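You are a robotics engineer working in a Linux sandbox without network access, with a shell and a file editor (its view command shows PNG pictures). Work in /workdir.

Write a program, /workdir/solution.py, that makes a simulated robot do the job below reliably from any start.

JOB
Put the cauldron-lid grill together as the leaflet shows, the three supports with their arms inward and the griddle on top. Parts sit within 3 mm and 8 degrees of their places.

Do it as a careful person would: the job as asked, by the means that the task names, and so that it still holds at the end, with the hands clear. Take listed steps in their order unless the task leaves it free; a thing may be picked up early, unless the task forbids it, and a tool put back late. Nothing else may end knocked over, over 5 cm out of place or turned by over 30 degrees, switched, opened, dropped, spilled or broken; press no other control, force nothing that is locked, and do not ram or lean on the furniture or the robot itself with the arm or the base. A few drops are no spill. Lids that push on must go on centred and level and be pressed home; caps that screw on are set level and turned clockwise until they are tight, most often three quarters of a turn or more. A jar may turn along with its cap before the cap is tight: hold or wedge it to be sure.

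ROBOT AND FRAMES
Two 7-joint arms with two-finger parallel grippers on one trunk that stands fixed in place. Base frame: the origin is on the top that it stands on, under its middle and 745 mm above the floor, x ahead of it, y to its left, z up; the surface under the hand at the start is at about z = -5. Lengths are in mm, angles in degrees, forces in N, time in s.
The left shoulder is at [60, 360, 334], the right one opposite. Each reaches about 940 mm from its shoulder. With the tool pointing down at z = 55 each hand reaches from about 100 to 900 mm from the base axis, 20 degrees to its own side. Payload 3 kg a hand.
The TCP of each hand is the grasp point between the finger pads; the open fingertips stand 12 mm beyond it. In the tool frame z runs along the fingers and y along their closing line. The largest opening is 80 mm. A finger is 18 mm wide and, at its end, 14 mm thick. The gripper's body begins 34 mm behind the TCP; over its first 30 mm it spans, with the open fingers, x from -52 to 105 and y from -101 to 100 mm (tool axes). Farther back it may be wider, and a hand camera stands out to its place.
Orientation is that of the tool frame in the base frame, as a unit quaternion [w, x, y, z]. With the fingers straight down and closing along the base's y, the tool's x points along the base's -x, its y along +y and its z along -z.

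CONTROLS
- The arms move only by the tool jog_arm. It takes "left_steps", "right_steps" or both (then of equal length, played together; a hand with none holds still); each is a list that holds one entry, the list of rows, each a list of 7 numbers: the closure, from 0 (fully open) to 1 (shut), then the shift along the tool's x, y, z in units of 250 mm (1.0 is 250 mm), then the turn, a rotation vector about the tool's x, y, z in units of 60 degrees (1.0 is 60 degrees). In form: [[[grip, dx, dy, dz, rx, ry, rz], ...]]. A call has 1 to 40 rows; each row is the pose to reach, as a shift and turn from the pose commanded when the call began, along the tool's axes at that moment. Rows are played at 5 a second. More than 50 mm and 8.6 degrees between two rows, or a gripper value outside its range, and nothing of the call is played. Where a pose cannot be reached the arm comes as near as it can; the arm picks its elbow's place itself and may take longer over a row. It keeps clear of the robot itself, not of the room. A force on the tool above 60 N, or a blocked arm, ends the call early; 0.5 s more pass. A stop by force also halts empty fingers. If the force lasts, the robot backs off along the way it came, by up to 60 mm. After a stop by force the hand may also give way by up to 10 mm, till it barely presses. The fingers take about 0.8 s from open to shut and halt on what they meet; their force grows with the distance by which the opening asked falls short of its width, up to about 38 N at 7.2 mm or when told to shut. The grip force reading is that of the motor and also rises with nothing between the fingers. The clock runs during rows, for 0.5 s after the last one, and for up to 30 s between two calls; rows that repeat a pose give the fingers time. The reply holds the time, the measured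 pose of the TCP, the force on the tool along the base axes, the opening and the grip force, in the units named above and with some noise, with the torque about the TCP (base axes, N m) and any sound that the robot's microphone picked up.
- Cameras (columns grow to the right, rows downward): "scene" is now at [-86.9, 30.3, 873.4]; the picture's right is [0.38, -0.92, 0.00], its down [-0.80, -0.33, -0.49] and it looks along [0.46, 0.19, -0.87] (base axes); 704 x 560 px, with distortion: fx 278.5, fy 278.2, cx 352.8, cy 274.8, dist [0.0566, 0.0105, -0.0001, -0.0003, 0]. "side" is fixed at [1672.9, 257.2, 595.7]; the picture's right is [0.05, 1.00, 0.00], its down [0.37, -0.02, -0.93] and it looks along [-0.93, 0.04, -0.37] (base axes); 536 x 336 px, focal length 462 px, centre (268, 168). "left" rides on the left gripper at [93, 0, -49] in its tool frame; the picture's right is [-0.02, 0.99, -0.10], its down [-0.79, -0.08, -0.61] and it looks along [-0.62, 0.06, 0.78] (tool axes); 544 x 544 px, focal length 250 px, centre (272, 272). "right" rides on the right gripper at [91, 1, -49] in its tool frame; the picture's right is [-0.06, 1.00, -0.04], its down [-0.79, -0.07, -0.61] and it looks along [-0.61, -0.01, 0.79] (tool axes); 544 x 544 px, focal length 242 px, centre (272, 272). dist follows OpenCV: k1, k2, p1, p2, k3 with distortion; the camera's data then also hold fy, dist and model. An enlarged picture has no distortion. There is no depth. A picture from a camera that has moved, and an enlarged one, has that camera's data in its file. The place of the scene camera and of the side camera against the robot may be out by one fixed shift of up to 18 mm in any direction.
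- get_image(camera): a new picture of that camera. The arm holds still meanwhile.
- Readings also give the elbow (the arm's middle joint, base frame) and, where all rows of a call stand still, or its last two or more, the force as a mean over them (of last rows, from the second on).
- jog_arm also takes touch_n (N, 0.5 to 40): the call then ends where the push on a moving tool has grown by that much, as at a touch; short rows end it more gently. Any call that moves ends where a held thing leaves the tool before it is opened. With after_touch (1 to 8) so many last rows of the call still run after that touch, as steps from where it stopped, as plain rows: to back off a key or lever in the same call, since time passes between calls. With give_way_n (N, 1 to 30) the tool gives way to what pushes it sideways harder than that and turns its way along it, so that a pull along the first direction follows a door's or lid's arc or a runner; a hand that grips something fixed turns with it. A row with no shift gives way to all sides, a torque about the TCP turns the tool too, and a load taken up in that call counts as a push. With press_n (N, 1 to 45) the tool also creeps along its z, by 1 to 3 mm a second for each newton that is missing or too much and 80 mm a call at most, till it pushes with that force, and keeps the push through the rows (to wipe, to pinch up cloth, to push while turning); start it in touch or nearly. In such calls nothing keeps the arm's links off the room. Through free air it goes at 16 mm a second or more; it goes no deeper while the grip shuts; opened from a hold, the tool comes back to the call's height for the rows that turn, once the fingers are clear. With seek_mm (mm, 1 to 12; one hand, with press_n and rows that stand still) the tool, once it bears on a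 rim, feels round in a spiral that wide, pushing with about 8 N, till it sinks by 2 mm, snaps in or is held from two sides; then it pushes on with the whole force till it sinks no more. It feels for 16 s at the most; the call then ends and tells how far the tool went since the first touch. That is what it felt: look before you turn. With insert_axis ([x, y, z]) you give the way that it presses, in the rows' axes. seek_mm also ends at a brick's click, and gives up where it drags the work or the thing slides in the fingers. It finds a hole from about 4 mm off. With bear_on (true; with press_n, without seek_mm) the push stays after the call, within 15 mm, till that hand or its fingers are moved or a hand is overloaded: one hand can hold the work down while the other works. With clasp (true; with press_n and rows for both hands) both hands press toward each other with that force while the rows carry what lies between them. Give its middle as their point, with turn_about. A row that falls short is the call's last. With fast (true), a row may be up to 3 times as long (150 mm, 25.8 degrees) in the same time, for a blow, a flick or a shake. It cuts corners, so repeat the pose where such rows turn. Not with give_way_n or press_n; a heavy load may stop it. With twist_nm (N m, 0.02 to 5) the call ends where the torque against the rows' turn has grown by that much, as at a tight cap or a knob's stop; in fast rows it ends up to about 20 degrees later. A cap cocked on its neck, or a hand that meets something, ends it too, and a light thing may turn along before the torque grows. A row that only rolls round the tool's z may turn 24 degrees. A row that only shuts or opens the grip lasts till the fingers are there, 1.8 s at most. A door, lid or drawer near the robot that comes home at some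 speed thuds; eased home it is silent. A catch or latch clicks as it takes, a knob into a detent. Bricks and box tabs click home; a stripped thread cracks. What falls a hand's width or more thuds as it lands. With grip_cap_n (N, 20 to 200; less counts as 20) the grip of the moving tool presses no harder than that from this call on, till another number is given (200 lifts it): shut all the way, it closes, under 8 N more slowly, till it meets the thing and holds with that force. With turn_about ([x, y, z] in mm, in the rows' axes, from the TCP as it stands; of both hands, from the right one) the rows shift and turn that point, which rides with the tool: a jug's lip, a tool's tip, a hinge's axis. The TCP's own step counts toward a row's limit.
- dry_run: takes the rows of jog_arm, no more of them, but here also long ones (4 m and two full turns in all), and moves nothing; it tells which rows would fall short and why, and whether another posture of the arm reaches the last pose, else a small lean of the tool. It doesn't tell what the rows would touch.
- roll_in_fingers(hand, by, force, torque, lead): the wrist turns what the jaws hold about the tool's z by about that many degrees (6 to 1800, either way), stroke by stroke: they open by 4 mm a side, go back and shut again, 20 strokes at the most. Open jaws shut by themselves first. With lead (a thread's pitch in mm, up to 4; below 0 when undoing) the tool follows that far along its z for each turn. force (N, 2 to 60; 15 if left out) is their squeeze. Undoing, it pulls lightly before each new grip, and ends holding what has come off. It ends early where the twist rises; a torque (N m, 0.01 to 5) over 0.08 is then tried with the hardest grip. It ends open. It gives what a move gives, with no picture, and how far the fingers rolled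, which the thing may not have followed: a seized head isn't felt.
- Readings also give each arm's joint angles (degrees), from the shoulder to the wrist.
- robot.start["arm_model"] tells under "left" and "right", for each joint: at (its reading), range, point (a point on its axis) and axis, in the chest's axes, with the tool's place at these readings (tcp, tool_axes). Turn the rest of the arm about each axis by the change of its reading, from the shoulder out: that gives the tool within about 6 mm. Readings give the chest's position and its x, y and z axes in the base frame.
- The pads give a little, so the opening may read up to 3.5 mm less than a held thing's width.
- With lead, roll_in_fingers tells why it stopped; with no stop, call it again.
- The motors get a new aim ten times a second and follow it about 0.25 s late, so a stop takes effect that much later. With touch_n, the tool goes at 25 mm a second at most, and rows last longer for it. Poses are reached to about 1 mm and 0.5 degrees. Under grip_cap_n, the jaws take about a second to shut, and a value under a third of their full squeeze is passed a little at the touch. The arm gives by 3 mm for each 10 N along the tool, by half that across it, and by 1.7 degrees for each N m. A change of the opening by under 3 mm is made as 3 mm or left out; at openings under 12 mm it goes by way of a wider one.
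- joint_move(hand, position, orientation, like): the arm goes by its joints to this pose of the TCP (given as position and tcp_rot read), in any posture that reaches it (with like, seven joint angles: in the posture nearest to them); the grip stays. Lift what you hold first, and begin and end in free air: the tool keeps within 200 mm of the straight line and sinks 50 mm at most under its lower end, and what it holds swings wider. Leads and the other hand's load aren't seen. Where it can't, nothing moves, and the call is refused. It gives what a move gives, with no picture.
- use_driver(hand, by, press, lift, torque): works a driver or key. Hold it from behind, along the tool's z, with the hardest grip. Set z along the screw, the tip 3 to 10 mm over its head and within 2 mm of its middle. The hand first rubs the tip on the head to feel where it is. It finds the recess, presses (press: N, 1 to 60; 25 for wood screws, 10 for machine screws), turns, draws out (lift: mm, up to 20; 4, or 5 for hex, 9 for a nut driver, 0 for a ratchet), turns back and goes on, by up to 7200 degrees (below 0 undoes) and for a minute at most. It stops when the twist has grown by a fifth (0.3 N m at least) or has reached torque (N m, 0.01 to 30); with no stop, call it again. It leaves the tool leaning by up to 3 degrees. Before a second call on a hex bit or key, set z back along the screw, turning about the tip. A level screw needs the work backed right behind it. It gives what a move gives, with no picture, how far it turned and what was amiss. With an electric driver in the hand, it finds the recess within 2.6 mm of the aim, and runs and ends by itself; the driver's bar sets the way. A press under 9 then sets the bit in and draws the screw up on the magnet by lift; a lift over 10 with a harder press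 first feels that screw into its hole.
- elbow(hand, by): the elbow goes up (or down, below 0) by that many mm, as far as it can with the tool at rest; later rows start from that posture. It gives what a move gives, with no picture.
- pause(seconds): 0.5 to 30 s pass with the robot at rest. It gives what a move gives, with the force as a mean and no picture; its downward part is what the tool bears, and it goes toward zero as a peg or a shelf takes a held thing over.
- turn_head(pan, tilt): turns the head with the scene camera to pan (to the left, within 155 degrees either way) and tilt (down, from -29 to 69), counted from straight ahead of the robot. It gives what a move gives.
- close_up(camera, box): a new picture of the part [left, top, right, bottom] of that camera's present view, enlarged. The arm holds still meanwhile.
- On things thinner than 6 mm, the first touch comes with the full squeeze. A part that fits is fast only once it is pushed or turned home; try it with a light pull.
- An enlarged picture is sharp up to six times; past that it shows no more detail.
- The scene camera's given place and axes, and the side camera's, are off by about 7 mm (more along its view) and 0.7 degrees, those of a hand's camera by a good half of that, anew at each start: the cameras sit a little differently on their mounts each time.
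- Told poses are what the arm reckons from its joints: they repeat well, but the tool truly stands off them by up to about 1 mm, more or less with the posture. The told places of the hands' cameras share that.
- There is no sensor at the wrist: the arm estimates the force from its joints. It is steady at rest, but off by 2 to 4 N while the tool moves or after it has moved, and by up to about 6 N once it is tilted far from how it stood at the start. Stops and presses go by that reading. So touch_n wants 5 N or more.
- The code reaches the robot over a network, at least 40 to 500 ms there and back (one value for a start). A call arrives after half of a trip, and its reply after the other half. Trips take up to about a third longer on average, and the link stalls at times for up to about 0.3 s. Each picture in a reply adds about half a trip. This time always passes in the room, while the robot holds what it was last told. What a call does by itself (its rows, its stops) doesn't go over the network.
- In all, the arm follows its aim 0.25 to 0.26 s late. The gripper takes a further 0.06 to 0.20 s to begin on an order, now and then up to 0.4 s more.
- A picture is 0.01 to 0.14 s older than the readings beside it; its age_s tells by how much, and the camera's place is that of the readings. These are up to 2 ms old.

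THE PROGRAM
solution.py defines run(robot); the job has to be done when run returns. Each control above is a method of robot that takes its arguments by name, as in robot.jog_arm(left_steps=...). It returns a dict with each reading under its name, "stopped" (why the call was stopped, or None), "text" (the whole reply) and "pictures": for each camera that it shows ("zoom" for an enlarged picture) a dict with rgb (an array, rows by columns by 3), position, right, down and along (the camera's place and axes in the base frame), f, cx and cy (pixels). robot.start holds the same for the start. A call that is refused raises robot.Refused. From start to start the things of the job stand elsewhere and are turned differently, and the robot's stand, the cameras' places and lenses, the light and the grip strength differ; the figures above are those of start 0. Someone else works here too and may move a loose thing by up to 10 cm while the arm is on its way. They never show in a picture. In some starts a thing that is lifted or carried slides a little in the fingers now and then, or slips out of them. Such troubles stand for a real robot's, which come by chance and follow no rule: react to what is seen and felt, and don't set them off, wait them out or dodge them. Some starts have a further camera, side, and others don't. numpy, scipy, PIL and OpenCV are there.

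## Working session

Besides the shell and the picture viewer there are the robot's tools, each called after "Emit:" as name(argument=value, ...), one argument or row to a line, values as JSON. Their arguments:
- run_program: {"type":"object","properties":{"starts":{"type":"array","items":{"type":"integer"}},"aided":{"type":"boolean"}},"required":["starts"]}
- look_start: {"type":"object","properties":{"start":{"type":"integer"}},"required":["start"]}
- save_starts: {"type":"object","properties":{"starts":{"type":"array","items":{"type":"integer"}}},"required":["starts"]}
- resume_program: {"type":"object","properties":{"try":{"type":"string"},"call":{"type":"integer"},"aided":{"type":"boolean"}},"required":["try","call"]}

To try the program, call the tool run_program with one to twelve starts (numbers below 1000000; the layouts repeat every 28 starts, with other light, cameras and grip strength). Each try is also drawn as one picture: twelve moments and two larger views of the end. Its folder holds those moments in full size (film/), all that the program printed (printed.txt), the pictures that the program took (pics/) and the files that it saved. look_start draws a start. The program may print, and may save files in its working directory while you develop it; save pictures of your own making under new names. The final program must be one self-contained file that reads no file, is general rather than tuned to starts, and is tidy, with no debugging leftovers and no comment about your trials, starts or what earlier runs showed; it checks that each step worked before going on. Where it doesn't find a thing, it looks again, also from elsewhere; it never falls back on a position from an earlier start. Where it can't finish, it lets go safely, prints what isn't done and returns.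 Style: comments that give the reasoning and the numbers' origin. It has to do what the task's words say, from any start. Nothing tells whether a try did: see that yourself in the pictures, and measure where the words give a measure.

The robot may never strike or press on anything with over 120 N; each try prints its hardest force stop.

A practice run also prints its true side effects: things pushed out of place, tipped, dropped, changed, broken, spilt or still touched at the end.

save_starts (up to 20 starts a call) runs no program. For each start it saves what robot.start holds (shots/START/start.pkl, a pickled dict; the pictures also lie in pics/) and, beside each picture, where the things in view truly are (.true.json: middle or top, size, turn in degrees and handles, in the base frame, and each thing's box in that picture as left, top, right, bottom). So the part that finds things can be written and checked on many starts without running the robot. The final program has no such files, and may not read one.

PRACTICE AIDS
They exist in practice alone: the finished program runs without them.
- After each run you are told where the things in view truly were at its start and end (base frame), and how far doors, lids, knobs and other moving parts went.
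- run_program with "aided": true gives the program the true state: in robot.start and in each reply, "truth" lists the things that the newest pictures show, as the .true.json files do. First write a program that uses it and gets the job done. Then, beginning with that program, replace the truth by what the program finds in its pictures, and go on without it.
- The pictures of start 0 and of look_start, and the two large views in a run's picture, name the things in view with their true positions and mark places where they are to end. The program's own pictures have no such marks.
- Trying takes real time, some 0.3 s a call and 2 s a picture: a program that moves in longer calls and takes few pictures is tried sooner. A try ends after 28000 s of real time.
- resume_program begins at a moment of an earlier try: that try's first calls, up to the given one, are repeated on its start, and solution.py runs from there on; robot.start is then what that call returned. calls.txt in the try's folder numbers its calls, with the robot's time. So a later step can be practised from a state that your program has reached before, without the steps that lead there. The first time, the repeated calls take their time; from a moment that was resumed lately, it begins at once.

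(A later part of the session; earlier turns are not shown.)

```bash
cd /workdir && cat src/50_arm.py src/55_calib.py src/60_plan.py
```

```text
# ------------------------------------------------------------------ the arms

class Setback(Exception):
    """A step did not work out; the job looks again and tries anew."""


FINGERS_DOWN = pose(turn=[0, 180, 0])  # the hand's camera is then on the side of -x
ROW_TIME = 0.2
TOUCH = 7  # N; the force reading is off by up to 4 N in motion
HIGH = 350  # a TCP this high clears the leaflet (270 mm) even where a joint move sags by 50


def downward(yaw, pitch=0, at=(0, 0, 0)):
    """A tool pose with the fingers down; pitch leans it so that its camera's side rises."""
    return pose(at) @ spin(yaw) @ FINGERS_DOWN @ pose(turn=[0, pitch, 0])


class Arm:
    def __init__(self, robot, side):
        self.robot, self.side = robot, side
        start, model = robot.start, robot.start["arm_model"][side]
        chest = pose(start["chest position"], np.transpose(start["chest axes"]))
        self.zero, self.limits = np.array(model["at"]), np.array(model["range"], float)
        self.pivots = apply(chest, model["point"])
        self.axes = unit(model["axis"]) @ chest[:3, :3].T
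        self.zero_tool = chest @ pose(model["tcp"], turn_vector(np.transpose(model["tool_axes"])))
        self.shoulder = self.pivots[0]
        self.outward = np.sign(self.shoulder[1])
        self.read(start)
        self.opening = float(np.clip(self.gap, 0, 80))
        self.wide = View.of(start["pictures"][side])
        self.mount = inv(self.tool) @ self.wide.camera  # as told
        self.mount_error = np.eye(4)  # as found by calibration
        self.parked = False

    def read(self, reply):
        w, x, y, z = reply[f"{self.side}_tcp_rot"]
        self.tool = pose(reply[f"{self.side}_position"], Rotation.from_quat([x, y, z, w]).as_matrix())
        self.joints = np.array(reply[f"{self.side}_joint angles"], float)
        self.gap = reply[f"{self.side}_finger_gap"]
        self.force = np.array(reply[f"{self.side}_ft_force"], float)
        self.stopped = reply["stopped"]

    # Kinematics, for many poses at once.

    def forward(self, joints):
        """The tool's poses, and the joints' places and axes."""
        m = np.tile(np.eye(4), (len(joints), 1, 1))
        pivots, axes = [], []
        for pivot, axis, angle in zip(self.pivots, self.axes, (joints - self.zero).T):
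            pivots.append(m[:, :3, :3] @ pivot + m[:, :3, 3])
            axes.append(m[:, :3, :3] @ axis)
            m[:, :3, :3] = m[:, :3, :3] @ turn_matrix(np.outer(angle, axis))
            m[:, :3, 3] = pivots[-1] - m[:, :3, :3] @ pivot
        return m @ self.zero_tool, np.stack(pivots, 1), np.stack(axes, 1)

    def forearm(self, joints):
        """Points along the forearm and the wrist, which bulge along the wrist's axis."""
        _, (pivots,), (axes,) = self.forward(joints[None])
        return np.vstack([np.linspace(pivots[3], pivots[4] + side * axes[5], 12) for side in (-55, 0, 55)])

    def solve(self, tools):
        """Joint angles with the elbow up, and how far they are from a limit (below 0: no reach)."""
        tools = np.array(tools)
        low, high = self.limits.T.copy()
        low[3] = 28  # the elbow is straight at 27 degrees
        joints = np.tile([0.0, 10, 0, 120, 0, 50, 0], (len(tools), 1))
        joints[:, 0] = heading((tools[:, :3, 3] - self.shoulder).T) * self.axes[0, 2]
        swivel = 1.3 * np.clip(joints[:, 0] - 60, 0, 35)  # reaching across, the elbow gives way to the mast
        rest = inv(self.forward(joints)[0]) @ tools
        roll = np.arctan2(rest[:, 1, 0] - rest[:, 0, 1], rest[:, 0, 0] + rest[:, 1, 1])
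        joints[:, 6] = np.degrees(roll) * (self.axes[6] @ self.zero_tool[:3, 2])
        for steps_left in range(30, 0, -1):
            now, pivots, axes = self.forward(joints)
            # 300 mm of shift weigh as much as a radian of turn.
            error = np.c_[(tools - now)[:, :3, 3] / 300, np.radians(turn_vector(tools @ inv(now)))]
            rates = np.concatenate([np.cross(axes, now[:, None, :3, 3] - pivots) / 300, axes], 2)
            undo = rates @ inv(rates.transpose(0, 2, 1) @ rates + 1e-3 * np.eye(6))
            wish = np.zeros_like(joints)
            wish[:, 2] = 0.3 * np.radians(swivel - joints[:, 2]) * (steps_left > 5)
            left = error - np.einsum("nj,njk->nk", wish, rates)
            change = np.degrees(wish + np.einsum("njk,nk->nj", undo, left))
            joints += change * np.minimum(1, 25 / (abs(change).max(1, keepdims=True) + 1e-9))
            joints[:, :6] = np.clip(joints[:, :6], low[:6], high[:6])
        middle = self.limits[6].mean()
        joints[:, 6] = (joints[:, 6] - middle + 180) % 360 - 180 + middle
        margin = np.minimum(joints - low, high - joints).min(1)
        return joints, np.where(norm(error, axis=1) * 300 < 0.5, margin, -1)

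    # Moves. Rows count from the measured pose, so each move also mends the last one's error.

    def rows(self, tools):
        rows, last = [], np.zeros(3)
        for tool in tools:
            step = inv(self.tool) @ tool
            turn = turn_vector(step)
            if norm(turn - last) > 180:  # past half a turn the vector flips over
                turn -= 360 * unit(turn)
            rows.append([1 - self.opening / 80, *(step[:3, 3] / 250), *(turn / 60)])
            last = turn
        return {f"{self.side}_steps": [np.array(rows).tolist()]}

    def play(self, tools, **options):
        """Plays tool poses as rows; says whether they ran to their end."""
        for first in range(0, len(tools), 40):
            self.read(self.robot.jog_arm(**self.rows(tools[first:first + 40]), **options))
            if self.stopped:
                return False
        return True

    def line(self, goal, speed, **options):
        """Goes straight toward the goal at an even speed (mm/s); says whether nothing stopped it."""
        shift, turn = goal[:3, 3] - self.tool[:3, 3], turn_vector(goal @ inv(self.tool))
        count = int(max(norm(shift) / (speed * ROW_TIME), norm(turn) / 6)) + 1
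        return self.play([moved(self.tool, shift * t, turn * t)
                          for t in np.arange(1, count + 1) / count], **options)

    def move(self, goal, speed=120, **options):
        """A straight move that has to arrive."""
        # After a push the robot's aim lies beyond the tool, and the next move is out by that much.
        if self.line(goal, speed, **options) and norm((goal - self.tool)[:3, 3]) > 2.5:
            self.line(goal, speed, touch_n=TOUCH)
        self.expect(goal)

    def way_to(self, goal):
        """Poses along a straight line with a soft start and end, on which the wrist turns
        the way round that its limits allow."""
        joints = self.solve([goal])[0][0]
        start, shift = self.tool[:3, 3], goal[:3, 3] - self.tool[:3, 3]
        for count in itertools.count(int(norm(shift) / 28) + 2):
            ease = 0.5 - 0.5 * np.cos(np.linspace(0, np.pi, count + 1))[:, None]
            way = self.forward(self.joints + ease * (joints - self.joints))[0]
            if norm(turn_vector(way[1:] @ inv(way[:-1])), axis=1).max() < 7:
                break
        way[:, :3, 3] = start + ease * shift
        way[-1] = goal
        return way

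    def reaches(self, goal, *further):
        """Whether the robot's own check passes the way over the top to the goal, and on to the
        further poses. It alone knows how near the arm may come to the rest of the robot."""
        way = self.way_to(self.lifted(goal, HIGH))
        rows = self.rows([*way[1:-1:len(way) // 10 + 1], way[-1], goal, *further])
        return "fall short" not in self.robot.dry_run(**rows)["text"]

    def glide(self, goal):
        """A long move that has to arrive."""
        if self.solve([goal])[1][0] < 0:
            raise Setback(f"the {self.side} hand can't reach there")
        way = self.way_to(goal)
        # A call turns less than half a turn, beyond which a rotation vector is ill-behaved.
        turned = np.cumsum(norm(turn_vector(way[1:] @ inv(way[:-1])), axis=1))
        leg = turned // (turned[-1] / (turned[-1] // 150 + 1) + 1e-6)
        for i in np.unique(leg):
            if not self.play(way[1:][leg == i]):
                break
        self.expect(goal, 12)  # the arm is still settling

    def expect(self, goal, within=4):
        miss = inv(goal) @ self.tool
        if self.stopped or norm(miss[:3, 3]) > within or norm(turn_vector(miss)) > 3:
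            raise Setback(f"the {self.side} hand did not arrive ({self.stopped or 'it fell short'})")

    def lifted(self, tool, height):
        """The pose raised to the height at least; a stretched arm draws in on the way."""
        inward = unit((self.shoulder - tool[:3, 3]) * [1, 1, 0])
        goals = [moved(tool, UP * max(height - tool[2, 3], 0) + inward * d) for d in (0, 40, -40, 100, -100)]
        return goals[np.argmax(self.solve(goals)[1] > 3)]

    def rise(self, height=HIGH):
        if self.tool[2, 3] < height - 5:
            self.line(self.lifted(self.tool, height), 200)

    def swing(self, goal):
        """A joint move through free air. It also brings the elbow back up, which drifts during rows."""
        x, y, z, w = Rotation.from_matrix(goal[:3, :3]).as_quat().tolist()
        try:
            self.read(self.robot.joint_move(hand=self.side, position=goal[:3, 3].tolist(),
                                            orientation=[w, x, y, z], like=self.solve([goal])[0][0].tolist()))
        except self.robot.Refused:
            self.glide(goal)

    def travel(self, goal):
        """Takes the empty hand over the top of everything, and as near to the goal as it gets."""
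        self.stand_by()
        # Close to the rest of the robot the posture matters, so there it keeps the one that was checked.
        cramped = max(goal[0, 3], self.tool[0, 3]) < 280 and self.reaches(goal)
        (self.glide if cramped else self.swing)(self.lifted(goal, HIGH))
        if not self.line(goal, 200):
            self.expect(goal)

    def aloft(self, yaw):
        yaw *= self.outward
        return downward(yaw, at=self.shoulder * [1, 1, 0] + apply(spin(yaw), [520, 0, 600]))

    def park(self):
        """High up and then out to its own side, over the booths. There the arm is out of the
        scene camera's view, and its shoulder bulges least toward the other arm."""
        if not self.parked:
            self.rise(450)
            self.swing(self.aloft(0))
            self.swing(self.aloft(95))
            self.parked = True

    def stand_by(self):
        """Brings the empty hand over the top of everything, and opens it."""
        if self.parked:
            self.swing(self.aloft(0))
            self.parked = False
        self.rise()
        if self.opening < 80:
            self.grip(80)

    def grip(self, opening):
        self.opening = float(np.clip(opening, 0, 80))
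        self.play([self.tool])

    def settle(self):
        """Gives fingers that have lost their hold the time to shut."""
        self.read(self.robot.pause(seconds=1))

    def eye(self, tool):
        """The camera's pose at a pose of the tool."""
        return tool @ self.mount @ self.mount_error

    def facing(self, point, yaw, pitch, off, distance):
        """The tool pose that has the point so far from the camera, and so many degrees off
        the fingers' line. The fingers hide what lies more than 50 degrees off."""
        return downward(yaw, pitch, point) @ pose(-self.mount[:3, 3] - turn_matrix([0, -off, 0]) @ UP * distance)

    def would_see(self, tool, points, obstacles):
        """The share of the points that the camera would see from this pose of the tool."""
        self.wide.camera, self.wide.screens = self.eye(tool), []
        return self.wide.screen(obstacles).shows(points).mean()

    def look(self, points, margin):
        """An enlarged picture of the points, with a margin (mm) round them."""
        seen = apply(inv(self.eye(self.tool)), points)
        pixels = self.wide.pixels(seen)
        pad = margin * self.wide.f / np.maximum(seen[:, 2:], 30)
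        low = np.clip((pixels - pad).min(0), 0, self.wide.size)
        high = np.clip((pixels + pad).max(0), 0, self.wide.size)
        half = np.clip((high - low).max(), self.wide.size.min() / 6, self.wide.size.min() - 2) / 2
        middle = np.clip((low + high) / 2, half, self.wide.size - half)
        reply = self.robot.close_up(camera=self.side, box=[int(v) for v in (*middle - half, *middle + half)])
        view = View.of(reply["pictures"]["zoom"])
        # The camera's pose is told with more digits than the tool's.
        self.tool = view.camera @ inv(self.mount)
        view.camera = self.eye(self.tool)
        return view.screen([(PALM, self.tool), (fingers(round(self.gap)), self.tool)])


def overview(robot):
    """One sharp picture of all that the arms can reach, pieced together from six enlargements."""
    robot.turn_head(pan=0, tilt=60)
    wide = View.of(robot.get_image(camera="scene")["pictures"]["scene"])
    f, centre, size = 1200.0, np.array([920.0, 520.0]), (1840, 1080)
    total, weights = np.zeros((size[1], size[0], 3), np.float32), np.full(size[::-1], 1e-6, np.float32)
    for middle in itertools.product((-0.48, 0, 0.48), (-0.2, 0.23)):  # as tangents of the view angle
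        corners = np.clip((middle + np.outer([-1, 1], [0.3, 0.24])) * wide.f + wide.centre, 0, wide.size)
        reply = robot.close_up(camera="scene", box=[int(v) for v in corners.ravel()])
        tile = View.of(reply["pictures"]["zoom"])
        warp = np.c_[np.eye(2) * f / tile.f, centre - tile.centre * f / tile.f]
        fade = np.outer(*(np.minimum(np.arange(n), np.arange(n)[::-1]) for n in tile.size[::-1]))
        weight = cv2.warpAffine(fade.astype(np.float32), warp, size)
        total += cv2.warpAffine(tile.rgb, warp, size) * weight[..., None]
        weights += weight
    return View((total / weights[..., None]).astype(np.uint8), wide.camera, f, centre)


def calibrate(arm, body):
    """Finds how the hand's camera truly sits, and the body's true place and size, from
    pictures of the body at several distances and turns of the wrist. Returns the body."""
    bearing, sightings = heading(body.place - arm.shoulder), []
    for turn, pitch, distance in ((0, 0, 390), (0, 0, 210), (90, 20, 300), (90, 0, 200), (180, 0, 210)):
        # The same look may also be had with the wrist turned otherwise, or with the elbow less bent.
        tools = [pose(body.place, UP * bearing) @ pose(turn=[0, lean, 0])
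                 @ arm.facing(np.zeros(3), -arm.outward * turn * share, pitch, 25, distance)
                 for lean in (0, 15, 30) for share in (1, -1, 0.7, -0.7)]
        arm.stand_by()
        tool = next(filter(arm.reaches, itertools.compress(tools, arm.solve(tools)[1] > 8)), None)
        if tool is None:
            continue
        arm.travel(tool)
        view = arm.look(body.points, 40)
        found, at = find_again(view, body, body.shape, 60)
        if found < 0.45:
            raise Setback(f"the {arm.side} hand's camera doesn't find the grill's body")
        at = refine([view], body.shape, at, [5, 5, 10, 1, 1, 1], (1, 0.7, 0.5, 0.35, 0.35))[1]
        points, pixels, _ = view.edges(body.shape, at, 6.0)
        sightings.append((view, arm.tool @ arm.mount, points, pixels))
        body = Thing(GRILL, pose(at[:3, 3], [0, 0, heading(at[:, 0])]), body.scale)

    def misses(x):
        at, error = sized(moved(body.at, x[:3], x[3:6]), 1 + x[6] / 100), pose(x[7:10], x[10:])
        return np.concatenate([(view.pixels(apply(inv(told @ error) @ at, points)) - pixels).ravel()
                               / view.per_mm(body.place) for view, told, points, pixels in sightings])

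    # The weak pull toward zero only matters if some of the poses were out of reach.
    x = least_squares(lambda x: np.r_[misses(x), 0.02 * x[7:]], np.zeros(13)).x
    if len(sightings) < 3 or misses(x).std() > 0.5:  # they agree to 0.1 mm while the body stays put
        raise Setback("the pictures of the grill's body don't agree")
    arm.mount_error = pose(x[7:10], x[10:])
    return Thing(GRILL, moved(body.at, x[:3], x[3:6]), body.scale * (1 + x[6] / 100))


# ------------------------------------------------------------------ planning grasps and looks

WITHDRAWAL = pose([0, 0, -45])  # takes the open fingers clear of any part
STAND_OFF = pose([0, 0, -130])  # takes a hand clear of the other one
MID_AIR = (500, 0, 450)  # where both hands reach well, and clear the leaflet even when level
PITCHES = (0, 10, -10, 20, -20, 28, -28, 35, -35, 42, -42)
MOST_LEAN = 48  # beyond it, the wrist comes down to the things on the table


@dataclass
class Plan:
    arm: Arm
    grasp: np.ndarray  # the tool in the part's frame
    width: float
    seat: np.ndarray  # the part's place in the body's frame
    cost: float

    @property
    def opening(self):
        return min(round(self.width) + 18, 80)


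def lean(tools):
    return angle_between(-tools[..., :3, 2], UP)


def grasps(thing):
    """(hold, tool pose in the part's frame) for all ways to take it."""
    plumb = thing.at[2, :3]
    up = np.sign(plumb) * (abs(plumb) == abs(plumb).max())  # the part's axis that points upward most
    tips = np.array([(x, 0, z) for x, z in FINGERTIP])
    for hold in thing.kind.holds:
        floor = (thing.shape.points @ up).min() + thing.scale * hold.ledge + 1.5
        for turn, side, pitch in itertools.product(hold.spins, hold.sides, PITCHES):
            tool = downward(turn, side + pitch, thing.scale * np.array(hold.point)) @ pose([0, 0, -PAD_MIDDLE])
            if lean(thing.at @ tool) < MOST_LEAN and (side == 0 or not thing.upright):
                yield hold, moved(tool, up * max(floor - (apply(tool, tips) @ up).min(), 0))


def strain(margin):
    """The cost of coming this near (degrees) to a joint's limit."""
    return np.where(margin < 2, np.inf, 0.3 * np.maximum(22 - margin, 0) ** 2)


def room(shape, at, obstacles):
    """The least distance from the shape to any of the obstacles, each (shape, pose); 30 at most."""
    points = apply(at, shape.points)
    low, high, least = points.min(0) - 30, points.max(0) + 30, 30.0
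    for other, other_at in obstacles:
        points = apply(other_at, other.points)
        if (points.max(0) > low).all() and (points.min(0) < high).all():
            least = min(least, gap_between(shape, at, other, other_at))
    return least


def crowding(tool, opening, forearm, obstacles, table):
    """The cost of how near the hand comes to other things on its way down to this pose and back."""
    gaps = [shape.distance(apply(inv(at), forearm)) for shape, at in obstacles if shape not in (MAST, ARM_BASE)]
    if np.min([forearm[:, 2] - table - BOARD_HEIGHT, *gaps]) < FOREARM_RADIUS:
        return np.inf
    jaws, way = fingers(opening), [*(moved(tool, UP * rise) for rise in (0, 25, 60)), tool @ WITHDRAWAL]
    least = min(room(shape, at, obstacles) - spare for at in way for shape, spare in ((jaws, 0), (HAND_REST, 3)))
    least = min(least, apply(tool, HAND_REST.points)[:, 2].min() - table - 2 * BOARD_HEIGHT)
    sunk = max(table - apply(tool, jaws.points)[:, 2].min(), 0)
    return np.inf if least < 1 else 0.6 * max(9 - least, 0) ** 2 + 0.2 * (30 - least) + 10 * sunk


def plans(thing, arm, body, seats, obstacles, table, failures):
    """The grasps with which the hand can both take the part and set it in a seat, the easiest first."""
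    ways, queue = list(grasps(thing)), []
    if not ways:
        return
    holds, tools = [hold for hold, _ in ways], np.array([tool for _, tool in ways])
    picks, puts = thing.at @ tools, body.at @ np.array(seats)[:, None] @ tools
    costs = (lean(picks) + abs(np.degrees(np.arcsin(picks[:, 2, 1])))) / 2 + [hold.cost for hold in holds]
    for failed in failures:  # another line for the fingers may do better
        near = norm(picks[:, :3, 3] - failed[:3, 3], axis=1) < 20
        costs += 40 * near * (picks[:, :3, 1] @ failed[:3, 1]) ** 4
    joints, margin = arm.solve(picks)
    put_joints, put_margin = arm.solve(puts.reshape(-1, 4, 4))
    for above in (pose(UP * 75), pose(UP * 150)):
        margin = np.minimum(margin, arm.solve(above @ picks)[1])
        put_margin = np.minimum(put_margin, arm.solve(above @ puts.reshape(-1, 4, 4))[1])
    costs += strain(margin)
    put_costs = strain(put_margin) + np.where(lean(puts) < MOST_LEAN, lean(puts) / 2, np.inf).ravel()
    for i in np.flatnonzero(np.isfinite(costs)):
        # A round part may go in at any turn: that of any grasp with the same lean.
        alike = [i] if thing.kind is SUPPORT else np.flatnonzero(norm(tools[:, 2] - tools[i, 2], axis=1) < 1e-6)
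        for s, j in itertools.product(range(len(seats)), alike):
            n = s * len(tools) + j
            roll = abs(put_joints[n, 6] - joints[i, 6]) + abs(joints[i, 6] - arm.joints[6])
            heapq.heappush(queue, (costs[i] + put_costs[n] + 0.03 * roll, False, i, s, j))

    @functools.cache
    def crowded(i, s, opening):
        if gap_between(HAND_REST, tools[i], thing.shape, np.eye(4)) < 2:
            return np.inf
        tool, angles = (picks[i], joints[i]) if s is None else (puts[s, i], put_joints[s * len(tools) + i])
        return crowding(tool, opening, arm.forearm(angles), obstacles, table)

    offered = set()
    while queue and np.isfinite(queue[0][0]):  # crowding is slow to tell, so only front runners get it
        cost, whole, i, s, j = heapq.heappop(queue)
        if i in offered:
            continue
        plan = Plan(arm, tools[i], thing.scale * holds[i].width, seats[s] @ tools[j] @ inv(tools[i]), cost)
        if whole:
            offered.add(i)
            yield plan
        else:
            cost += crowded(i, None, plan.opening) + crowded(j, s, plan.opening)
            heapq.heappush(queue, (cost, True, i, s, j))


def hands_gap(first, second):
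    """The least distance between two plans' hands on one part, as the second comes and the first leaves."""
    back = pose([0, 0, -20])
    return min(room(shape, one, [(fingers(second.opening), other), (HAND_REST, other)])
               for one, other in ((first.grasp, second.grasp @ back), (first.grasp, second.grasp),
                                  (first.grasp @ back, second.grasp))
               for shape in (fingers(first.opening), HAND_REST))


def meeting(first, second):
    """The part's pose in mid-air at which both plans' hands come to it from their own sides."""
    between, across = (first.grasp - second.grasp)[:3, 2], [1e-3, -first.arm.outward, 0]
    level = pose(turn=unit(np.cross(between, across)) * angle_between(between, across))
    poses = np.array([pose(MID_AIR, [0, roll, 0]) @ level for roll in range(0, 360, 15)])
    return poses[np.argmin(sum(strain(plan.arm.solve(tools)[1]) + lean(tools) for plan in (first, second)
                               for tools in (poses @ plan.grasp, poses @ plan.grasp @ STAND_OFF)))]


def viewpoint(arm, thing, obstacles, earlier):
    """A tool pose from which the camera sees the thing well, and from another side than the earlier views."""
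    middle, marks = thing.middle, apply(thing.at, thing.shown.points)
    tools = np.array([arm.facing(middle, yaw, pitch, off, distance) for yaw in range(0, 360, 30)
                      for pitch, off in ((0, 10), (0, 35), (-12, 38)) for distance in (230, 330)])
    rays = arm.eye(tools)[:, :3, 3] - middle
    joints, margin = arm.solve(tools)
    costs = strain(margin) + 0.1 * norm(rays, axis=1) + 0.03 * abs(joints - arm.joints).sum(1)
    # Seen from straight above, or from one side only, a disc's tilt is in doubt.
    costs += np.maximum(35 - angle_between(rays, UP), 0)
    for view in earlier:
        costs += 2 * np.maximum(55 - angle_between(rays, view.camera[:3, 3] - middle), 0)
    queue = sorted((cost, False, i) for i, cost in enumerate(costs) if np.isfinite(cost))
    while queue:
        cost, whole, i = heapq.heappop(queue)
        if whole and arm.reaches(tools[i]):
            return tools[i]
        if not whole and min(room(shape, tools[i], obstacles) for shape in (HAND_REST, fingers(80))) > 25:
            heapq.heappush(queue, (cost + 150 * (1 - arm.would_see(tools[i], marks, obstacles)), True, i))
    raise Setback(f"the {arm.side} hand can't get a look at the {thing.kind.name}")
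```

```bash
cd /workdir && cat src/65_load.py src/70_job.py
```

```text
# ------------------------------------------------------------------ a part in the hand

def way_out(kind, at):
    """The way that a part leaves its place: a standing support along its peg, all else upward."""
    return at[:3, 2] if kind is SUPPORT and at[2, 2] > 0.95 else UP


class Load:
    def __init__(self, thing, plan):
        self.thing, self.plan, self.arm = thing, plan, plan.arm
        short = (inv(self.arm.tool) @ thing.at @ plan.grasp)[:3, 3]
        self.held = pose(short * [1, 0, 1]) @ inv(plan.grasp)  # in the tool frame; the jaws centre it along y
        self.home = self.arm.tool @ self.held

    @property
    def gripped(self):
        return -6 < self.arm.gap - self.plan.width < 3  # the pads give by up to 3.5 mm

    def check(self):
        self.thing.at = self.arm.tool @ self.held
        if not self.gripped:
            raise Setback(f"the {self.thing.kind.name} is not in the fingers")

    def bring(self, move, at, *speed, **options):
        """Takes the part to a pose by one of the arm's moves."""
        try:
            return move(at @ inv(self.held), *speed, **options)
        finally:
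            self.check()

    def sight(self):
        """Measures how it sits in the fingers: first as it did before, else slid down and pivoted."""
        arm, shape = self.arm, self.thing.shape
        sag = -unit(arm.tool[2, :3] * [1, 0, 1])
        for slides, pivots in (([0], [0]), (range(-4, 29, 4), range(-24, 25, 8))):
            poses = [pose(turn=[0, pivot, 0]) @ pose(sag * slide) @ self.held for slide in slides for pivot in pivots]
            view = arm.look(np.vstack([apply(arm.tool @ held, shape.points) for held in poses]), 6)
            found, at = best_of(fit_held(view, shape, arm.tool, held) for held in poses)
            if found > 0.6:
                break
        if found < 0.35:
            raise Setback(f"the {self.thing.kind.name} doesn't show in the fingers")
        self.held = inv(arm.tool) @ at
        self.check()

    def pass_on(self, plan):
        """Hands the part over in mid-air, and returns it as the other hand's load."""
        taker, idle = plan.arm, plan
        self.arm.rise(MID_AIR[2])
        self.check()
        self.bring(self.arm.swing, meeting(self.plan, plan))
        self.sight()
        if hands_gap(replace(self.plan, grasp=inv(self.held)), plan) < 1:
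            raise Setback(f"the {self.thing.kind.name} has slid too far to be handed over")
        tool = self.thing.at @ plan.grasp
        taker.stand_by()
        try:
            taker.swing(tool @ STAND_OFF)
            taker.grip(plan.opening)
            for goal in (tool @ WITHDRAWAL, tool):
                taker.move(goal, touch_n=TOUCH)
            taker.grip(0)
            load = Load(self.thing, plan)
            load.check()
            self.release()
            idle = self.plan
        finally:
            idle.arm.grip(idle.opening)
            idle.arm.line(idle.arm.tool @ STAND_OFF, 60)
            idle.arm.park()
        return load

    def lower(self, target):
        """Lowers the part by feel; says whether it went all the way down to the target."""
        lead, way = self.thing.kind.lead * self.thing.scale, way_out(self.thing.kind, target)

        def down_to(height, speed):
            return self.bring(self.arm.line, moved(target, way * height), speed, touch_n=TOUCH)

        def left():
            return (self.thing.at - target)[2, 3]

        # The short steps bring the arm onto its line before the part meets the pin or socket.
        if all(down_to(lead + height, 25) for height in (8, 4, 2)) and down_to(lead - 4, 8):
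            for _ in range(2):  # a brush on a chamfer also stops it
                if left() > 1.5:
                    down_to(-0.5, 12)
        return left() < 2.5

    def release(self):
        arm, tool, force = self.arm, self.arm.tool, self.arm.force
        arm.grip(self.plan.opening)
        # A pad that has caught on the part's edge pulls the hand aside. Lifting would flip
        # the part off its pin, so the pad is slid along it instead.
        for slide in (6, -6):
            if abs((inv(tool) @ arm.tool)[1, 3]) > 1.5 or abs((arm.force - force) @ tool[:3, 1]) > 4:
                arm.line(moved(tool, slide * unit(np.cross(UP, tool[:3, 1]))), 10)
        arm.line(arm.tool @ pose([0, 0, -12]), 15)
        arm.move(tool @ WITHDRAWAL, 60)


# ------------------------------------------------------------------ the job

# Where to try next (along and across the camera's view, mm) after landing on a rim.
# The chamfers catch a part from about 1.5 mm off.
TRIALS = [(0, 0), (0, 0), (1, 0), (-1, 0), (0, 1), (0, -1), (2.2, 0), (-2.2, 0)]


class Job:
    def __init__(self, robot):
        self.robot = robot
        self.troubles = (Setback, robot.Refused)
        self.arms = [Arm(robot, side) for side in ("left", "right")]
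        self.fixtures = [(MAST, np.eye(4))] + [(ARM_BASE, pose(arm.shoulder * [1, 1, 0])) for arm in self.arms]
        self.body = self.leaflet = self.scene_error = None
        self.loose, self.placed = [], []
        self.failures = []  # tool poses of grasps that went wrong
        self.doubted = []  # sightings that have led to nothing

    @property
    def table(self):
        return self.body.place[2] - DECK_HEIGHT * self.body.scale

    def others(self, but):
        return [thing for thing in (self.body, *self.loose, *self.placed) if thing is not but]

    def obstacles(self, but=None):
        return self.fixtures + [(thing.shape, thing.at) for thing in (self.leaflet, *self.others(but)) if thing]

    def assembly(self):
        """The body as it shows under the parts on it; they sit too loosely to measure it by."""
        back = inv(sized(self.body.at, self.body.scale))
        covers = [Cover(thing.kind.shape, back @ sized(thing.at, thing.scale)) for thing in self.placed]
        return Shape(BODY.solids + covers, BODY.lines, self.body.scale)

    def move_body(self, at):
        for thing in self.placed:
            thing.at = at @ inv(self.body.at) @ thing.at
        self.body.at = at

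    def to_do(self):
        return STEPS[len(self.placed):]

    def seats(self, kind):
        """The free places for this kind of part, in the body's frame."""
        scale = self.body.scale
        if kind is not SUPPORT:
            return [pose(UP * kind.seat * scale)]
        seats = [pose(scale * socket[:3, 3], socket) for socket in SOCKETS]
        return [seat for seat in seats
                if all(norm(thing.place - (self.body.at @ seat)[:3, 3]) > 20 for thing in self.placed)]

    def seated(self, thing):
        """A part that has missed its pin, socket or lips stands 7 mm or more too high, at one side at least."""
        # Pins and sockets leave no play to speak of. The griddle has some, so it is held
        # to the 3 mm that are allowed less the error of the measurement.
        play = 1.8 if thing.kind is GRIDDLE else 3.5
        for seat in self.seats(thing.kind):
            miss, points = inv(self.body.at @ seat) @ thing.at, thing.shape.points
            if (norm(miss[:2, 3]) < play and abs(apply(miss, points) - points)[:, 2].max() < 5.5
                    and (thing.kind is not SUPPORT or abs(heading(miss[:, 0])) < 8)):
                return True
        return False

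    def clear_view(self, but=None):
        for arm in sorted(self.arms, key=lambda arm: arm.outward * arm.tool[1, 3]):
            if arm is not but:
                arm.park()
        if but:
            but.stand_by()

    # Looking.

    def get_bearings(self):
        """Finds the body and calibrates both hands' cameras on it."""
        self.clear_view()
        body = find_body(overview(self.robot))
        if body is None:
            raise Setback("the grill's body is not in sight")
        for arm in self.arms:
            self.clear_view(but=arm)
            body = calibrate(arm, body)
        self.body = body

    def scene(self):
        """An overview. The first one calibrates the scene camera on the body; later ones check the body."""
        self.clear_view()
        view, body, shape = overview(self.robot), self.body, self.assembly()
        if self.scene_error is None:
            seen = refine([view], shape, find_again(view, body, shape, 40)[1], [15, 15, 15, 0.7, 0.7, 2])[1]
            self.scene_error = body.at @ inv(seen)
        view.camera = self.scene_error @ view.camera
        if refine([view], shape, body.at, [3, 3, 1, 0.1, 0.1, 1])[0] < 0.45:
            found, at = find_again(view, body, shape, 130)
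            if found > 0.45:
                self.move_body(at)
        return view

    def spots(self, radius):
        """Points on the table, 240 mm apart, out to that far from the body."""
        return [np.r_[self.body.place[:2] + shift, self.table]
                for shift in itertools.product(range(-480, 481, 240), repeat=2) if norm(shift) < radius]

    def possible(self, views, thing, known):
        """Whether a sighting is neither one of the known things nor a drawing on the leaflet."""
        if self.leaflet and self.leaflet.shape.distance(apply(inv(self.leaflet.at), thing.points)).min() < -12:
            return False
        return not any(same_spot(views, thing, other) for other in known)

    def survey(self):
        """Finds the parts that are still to go on, in an overview."""
        self.loose, seen, wanted = [], [], self.to_do()
        view = self.scene()
        self.leaflet = self.leaflet or find_leaflet(view, self.body.place, self.table)
        view.screen(self.obstacles())

        def lacking(kind, least):
            return sum(thing.kind is kind and thing.found > least for thing in self.loose) < wanted.count(kind)

        def handicap(thing):
            """Far, tilted and already doubted sightings have to be clearer than others."""
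            return (max(norm(thing.place - self.body.place) - BOARDS_REACH, 0) / 300
                    + angle_between(thing.at[:3, 2], UP) / 250
                    + sum(0.2 for old in self.doubted if old.kind is thing.kind and same_spot([view], thing, old)))

        for resting, kind in itertools.product((laid_out, askew), dict.fromkeys(wanted)):
            # From this far, too many dark corners pass for a support that lies flat.
            if lacking(kind, 0.85) and (resting, kind) != (askew, SUPPORT):
                part = Thing(kind, np.eye(4), self.body.scale)
                seen += [replace(thing, found=thing.found - handicap(thing))
                         for thing in judge([view], part, guesses(view, part, resting, self.spots(600), 120, 12))]
                self.loose = []
                for thing in sorted(seen, key=lambda thing: -thing.found):
                    if thing.found > 0.42 and lacking(thing.kind, 0) and self.possible([view], thing, self.loose):
                        self.loose.append(thing)

    def locate(self, arm, thing, reach, least):
        """Looks for the part from two sides, up to reach from where it is thought to be,
        and takes a sighting whose likeness is the least or more."""
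        views, obstacles = [], self.obstacles(but=thing)
        for _ in range(2):
            self.clear_view(but=arm)
            tool = viewpoint(arm, thing, obstacles, views)
            if tool is None:
                return False
            arm.travel(tool)
            views.append(arm.look(thing.points, reach).screen(obstacles))
        seats = [self.body.at @ seat for seat in self.seats(thing.kind)]
        near = norm((thing.middle - self.body.place)[:2]) < reach + 140  # the deck's corners
        twins = [other for other in self.others(thing) if other.kind is thing.kind]
        seen = pinpoint(views, thing, [at for at in seats if norm((at - thing.at)[:2, 3]) < reach],
                        [self.table, self.body.place[2]] if near else [self.table], reach,
                        lambda one: self.possible(views, one, twins))
        if seen.found > least:
            thing.at, thing.found = seen.at, seen.found
        return seen.found > least

    def track_down(self, arm, thing, close_first=True):
        """Measures the part's pose, also if it has been moved (by 100 mm at most) or has fallen."""
        return (close_first and self.locate(arm, thing, 25, 0.65)
                or self.locate(arm, thing, 140, 0.45) and self.locate(arm, thing, 25, 0.65))

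    def next_part(self):
        """The next part to go on. It is sought where it was last seen, then in a new overview,
        and at last with the hands' cameras all round the body."""
        kind = self.to_do()[0]
        lost = self.body.place
        for anew in (False, True):
            if anew:
                self.survey()
            for _, arm, thing in sorted((self.prospect(thing) for thing in self.loose if thing.kind is kind),
                                        key=lambda prospect: (prospect[2].tries, prospect[0])):
                thing.tries += 1
                if (thing.tries <= 2 or thing.found > CLEAR) and self.track_down(arm, thing):
                    return thing
                self.loose.remove(thing)
                self.doubted.append(thing)
                lost = lost if anew else thing.place
        for spot in sorted(self.spots(BOARDS_REACH), key=lambda spot: norm(spot - lost)):
            thing = Thing(kind, pose(spot), self.body.scale)
            if self.track_down(self.handiest(thing), thing, close_first=False):
                self.loose.append(thing)
                return thing
        raise Setback(f"the {kind.name} is not in sight")

    def sight_body(self, arm):
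        body, shape, obstacles = self.body, self.assembly(), self.obstacles(but=self.body)
        found, at = refine([arm.look(body.points, 10).screen(obstacles)], shape, body.at, [3, 3, 1, 0.1, 0.1, 1])
        if found < 0.45:
            found, at = find_again(arm.look(body.points, 110).screen(obstacles), body, shape, 120)
        if found < 0.45:
            raise Setback("the grill's body is no longer where it was")
        self.move_body(at)

    # Handling.

    def offers(self, thing, at, seats, arms):
        """Plans to take the part from a pose to one of the seats: first those of the arm
        that has the easiest. The arm that is already at work has a small lead."""
        streams = [plans(replace(thing, at=at), arm, self.body, seats, self.obstacles(but=thing),
                         self.table, self.failures) for arm in arms]
        heads = [(plan, stream) for stream in streams for plan in itertools.islice(stream, 1)]
        for plan, stream in sorted(heads, key=lambda head: head[0].cost + 10 * head[0].arm.parked):
            yield plan
            yield from itertools.islice(stream, 40)

    def handiest(self, thing):
        return min(self.arms, key=lambda arm: abs(norm(thing.place - arm.shoulder) - 600))

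    def prospect(self, thing):
        """How hard the part looks to put on, the arm for it, and the part."""
        best = next(self.offers(thing, thing.at, self.seats(thing.kind), self.arms), None)
        return (best.cost, best.arm, thing) if best else (np.inf, self.handiest(thing), thing)

    def passes(self, plan, at):
        """Whether the robot's own check lets the hand down to the part at that pose, give or take 4 mm."""
        self.clear_view(but=plan.arm)
        shifts = (UP * 150, *around(4, 60), *around(4, -2))
        return plan.arm.reaches(*(moved(at @ plan.grasp, shift) for shift in shifts))

    def plan(self, thing):
        """The easiest plan for the part, as a list. If no one grasp will do both where it lies and
        where it goes, as when it has fallen over, there are two: one hand passes it to the other."""
        seats = self.seats(thing.kind)
        for plan in self.offers(thing, thing.at, seats, self.arms):
            if self.passes(plan, thing.at) and self.passes(plan, self.body.at @ plan.seat):
                return [plan]

        @functools.cache
        def takers(giver):
            arms = [arm for arm in self.arms if arm is not giver]
            found = [plan for seat in seats for plan in self.offers(thing, self.body.at @ seat, [seat], arms)]
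            found = (plan for plan in sorted(found, key=lambda plan: plan.cost)
                     if self.passes(plan, self.body.at @ plan.seat))
            if thing.kind is SUPPORT:
                return list(itertools.islice(found, 24))
            # A round part may be taken at any turn, so one plan for each lean is enough.
            leans = {round(plan.grasp[2, 0], 2): plan for plan in reversed(list(found))}
            return [replace(plan, grasp=spin(turn) @ plan.grasp, seat=plan.seat @ spin(-turn))
                    for plan in sorted(leans.values(), key=lambda plan: plan.cost) for turn in range(0, 360, 15)]

        for first in self.offers(thing, thing.at, [inv(self.body.at) @ thing.at], self.arms):
            second = next((plan for plan in takers(first.arm) if hands_gap(first, plan) > 8), None)
            if second and self.passes(first, thing.at):
                return [first, second]
        raise Setback(f"neither hand can take the {thing.kind.name} as it lies")

    def pick(self, thing, plan):
        arm, way, tool = plan.arm, way_out(thing.kind, thing.at), thing.at @ plan.grasp
        self.failures.append(tool)
        arm.travel(moved(tool, UP * 150))
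        arm.opening = plan.opening
        arm.move(moved(tool, way * 60), touch_n=TOUCH)
        # A last look from close by; it leaves the tilt as the two views found it.
        view = arm.look(thing.points, 9).screen(self.obstacles(but=thing))
        at = refine([view], thing.shown, thing.at, [3, 3, 1, 0.03, 0.03, 0.5 if thing.kind is SUPPORT else 0.01])[1]
        if likeness(view, thing.shown, at) < 0.55 or norm((at - thing.at)[:3, 3]) > 5:
            raise Setback(f"the {thing.kind.name} has moved")
        thing.at, tool = at, at @ plan.grasp
        arm.move(moved(tool, way * 45), touch_n=TOUCH)
        if not arm.line(tool, 25, touch_n=TOUCH) and norm((tool - arm.tool)[:3, 3]) < 4:
            tool = moved(arm.tool, UP * 1.5)  # the fingertips have met what the part lies on
            arm.line(moved(tool, UP * 8), 25)
            arm.line(tool, 25, touch_n=TOUCH)
        arm.expect(tool)
        arm.grip(0)
        load = Load(thing, plan)
        load.check()
        self.failures.pop()
        return load

    def carry(self, load, target):
        """Takes the part over the top of everything else, to above the target."""
        top = 25 + max(other.points[:, 2].max() for other in self.others(load.thing))
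        top += 0.5 * angle_between(load.thing.at[:3, 2], target[:3, 2])  # a hand that tips over sweeps lower
        for move, at in ((load.arm.move, load.thing.at), (load.arm.glide, target)):
            load.bring(move, moved(at, UP * max(top - apply(at, load.thing.shape.points)[:, 2].min(), 0)))

    def aim(self, load):
        """The seat's pose, from a close picture of the pin or socket that leads to it."""
        kind, target = load.thing.kind, self.body.at @ load.plan.seat
        if kind in WIDE:
            return target
        guide = self.placed[STEPS.index(HEAD)] if kind in (RING, CAP) else self.body
        view = load.arm.look(apply(target, [UP * kind.lead / 2]), 20 if kind is SUPPORT else 40)
        found, at = refine([view.screen(self.obstacles(but=guide))], guide.shape, guide.at,
                           [1, 1, 0.5, 0.02, 0.02, 0.02], (1, 0.7, 0.5, 0.35, 0.25))
        if found < 0.3:  # if the hand leans far, the part hides it, and the body's pose has to do
            return target
        return at @ load.plan.seat if guide is self.body else pose([*at[:2, 3], target[2, 3]], target)

    def set_down(self, load, target, aim):
        """Sets the part on its pin or in its socket and lets go; aim tells the target anew for each trial."""
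        thing = load.thing
        peep = 50 if thing.kind in (HEAD, RING, CAP) else 20  # so high, the camera sees the pin under it
        for along, across in TRIALS:
            load.bring(load.arm.move, moved(target, UP * (thing.kind.lead * thing.scale + peep)), touch_n=TOUCH)
            load.sight()
            target = aim(load)
            if thing.kind is not SUPPORT:  # a round part's turn is free
                target = target @ spin(heading((inv(target) @ thing.at)[:, 0]))
            side = unit(load.arm.tool[:3, 1] * [1, 1, 0])
            if load.lower(moved(target, along * np.cross(UP, side) + across * side)):
                return load.release()
        raise Setback(f"the {thing.kind.name} doesn't go down into its place")

    def lift(self, load):
        way, outward = way_out(load.thing.kind, load.home), (load.thing.middle - self.body.place) * [1, 1, 0]
        if load.thing.kind in (RING, CAP) and 25 < norm(outward) < 65:
            way = unit(outward) + 0.7 * UP  # it has fallen into the pan, with an edge under the head
        load.bring(load.arm.move, moved(load.home, unit(way) * 25), 30)
        self.carry(load, load.thing.at)
        load.sight()

    def place(self, load):
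        self.carry(load, self.body.at @ load.plan.seat)
        load.sight()
        if load.thing.kind not in WIDE:
            self.sight_body(load.arm)
        self.carry(load, self.body.at @ load.plan.seat)
        self.set_down(load, self.body.at @ load.plan.seat, self.aim)

    def put_on(self, thing):
        """Takes the part to its seat, or back where it was if that fails. Returns the arm that did it."""
        first, *further = self.plan(thing)
        if thing.kind in WIDE:
            first.arm.travel(moved(self.body.at @ first.seat @ first.grasp, UP * 110))
            self.sight_body(first.arm)
        load = self.pick(thing, first)
        spot = [*thing.middle[:2], thing.points[:, 2].min()]
        try:
            self.lift(load)
            for plan in further:
                load = load.pass_on(plan)
                load.home = pose(spot, self.body.at @ plan.seat)
                plan.arm.swing(plan.arm.lifted(self.body.at @ plan.seat @ plan.grasp, MID_AIR[2]))
                load.check()
                load.sight()
            self.place(load)
        except self.troubles:
            if load.gripped:
                self.carry(load, load.home)
                self.set_down(load, load.home, lambda load: load.home)
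            else:  # it has fallen, so the search begins below the hand
                thing.at = moved(thing.at, UP * (self.table + BOARD_HEIGHT - thing.points[:, 2].min()))
            raise
        return load.arm

    def step(self):
        """Puts the next part on, and sees that it sits right."""
        if self.body is None:
            self.get_bearings()
        thing = self.next_part()
        if not self.seated(thing):
            arm = self.put_on(thing)
            if not (self.track_down(arm, thing) and self.seated(thing)):
                raise Setback(f"the {thing.kind.name} doesn't sit right")
        self.loose.remove(thing)
        self.placed.append(thing)

    def let_go(self):
        """Frees the hands. What they still hold is first lowered till it bears on something."""
        for arm in self.arms:
            if arm.opening == 0:
                arm.settle()
                if arm.gap > 5:
                    arm.line(moved(arm.tool, UP * (self.table - arm.tool[2, 3])), 25, touch_n=TOUCH)
                arm.grip(arm.gap + 18)
            arm.rise()


def run(robot):
    job, setbacks = Job(robot), 0
    while job.to_do() and setbacks < 6:
        try:
            job.let_go()
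            job.step()
            setbacks = 0
        except job.troubles as trouble:
            print(f"Trying again: {trouble}.")
            setbacks += 1
    with contextlib.suppress(*job.troubles):
        job.let_go()
        job.clear_view()
    missing = ", ".join(kind.name for kind in job.to_do())
    print(f"Not put on: {missing}." if missing else "The grill is together.")
```

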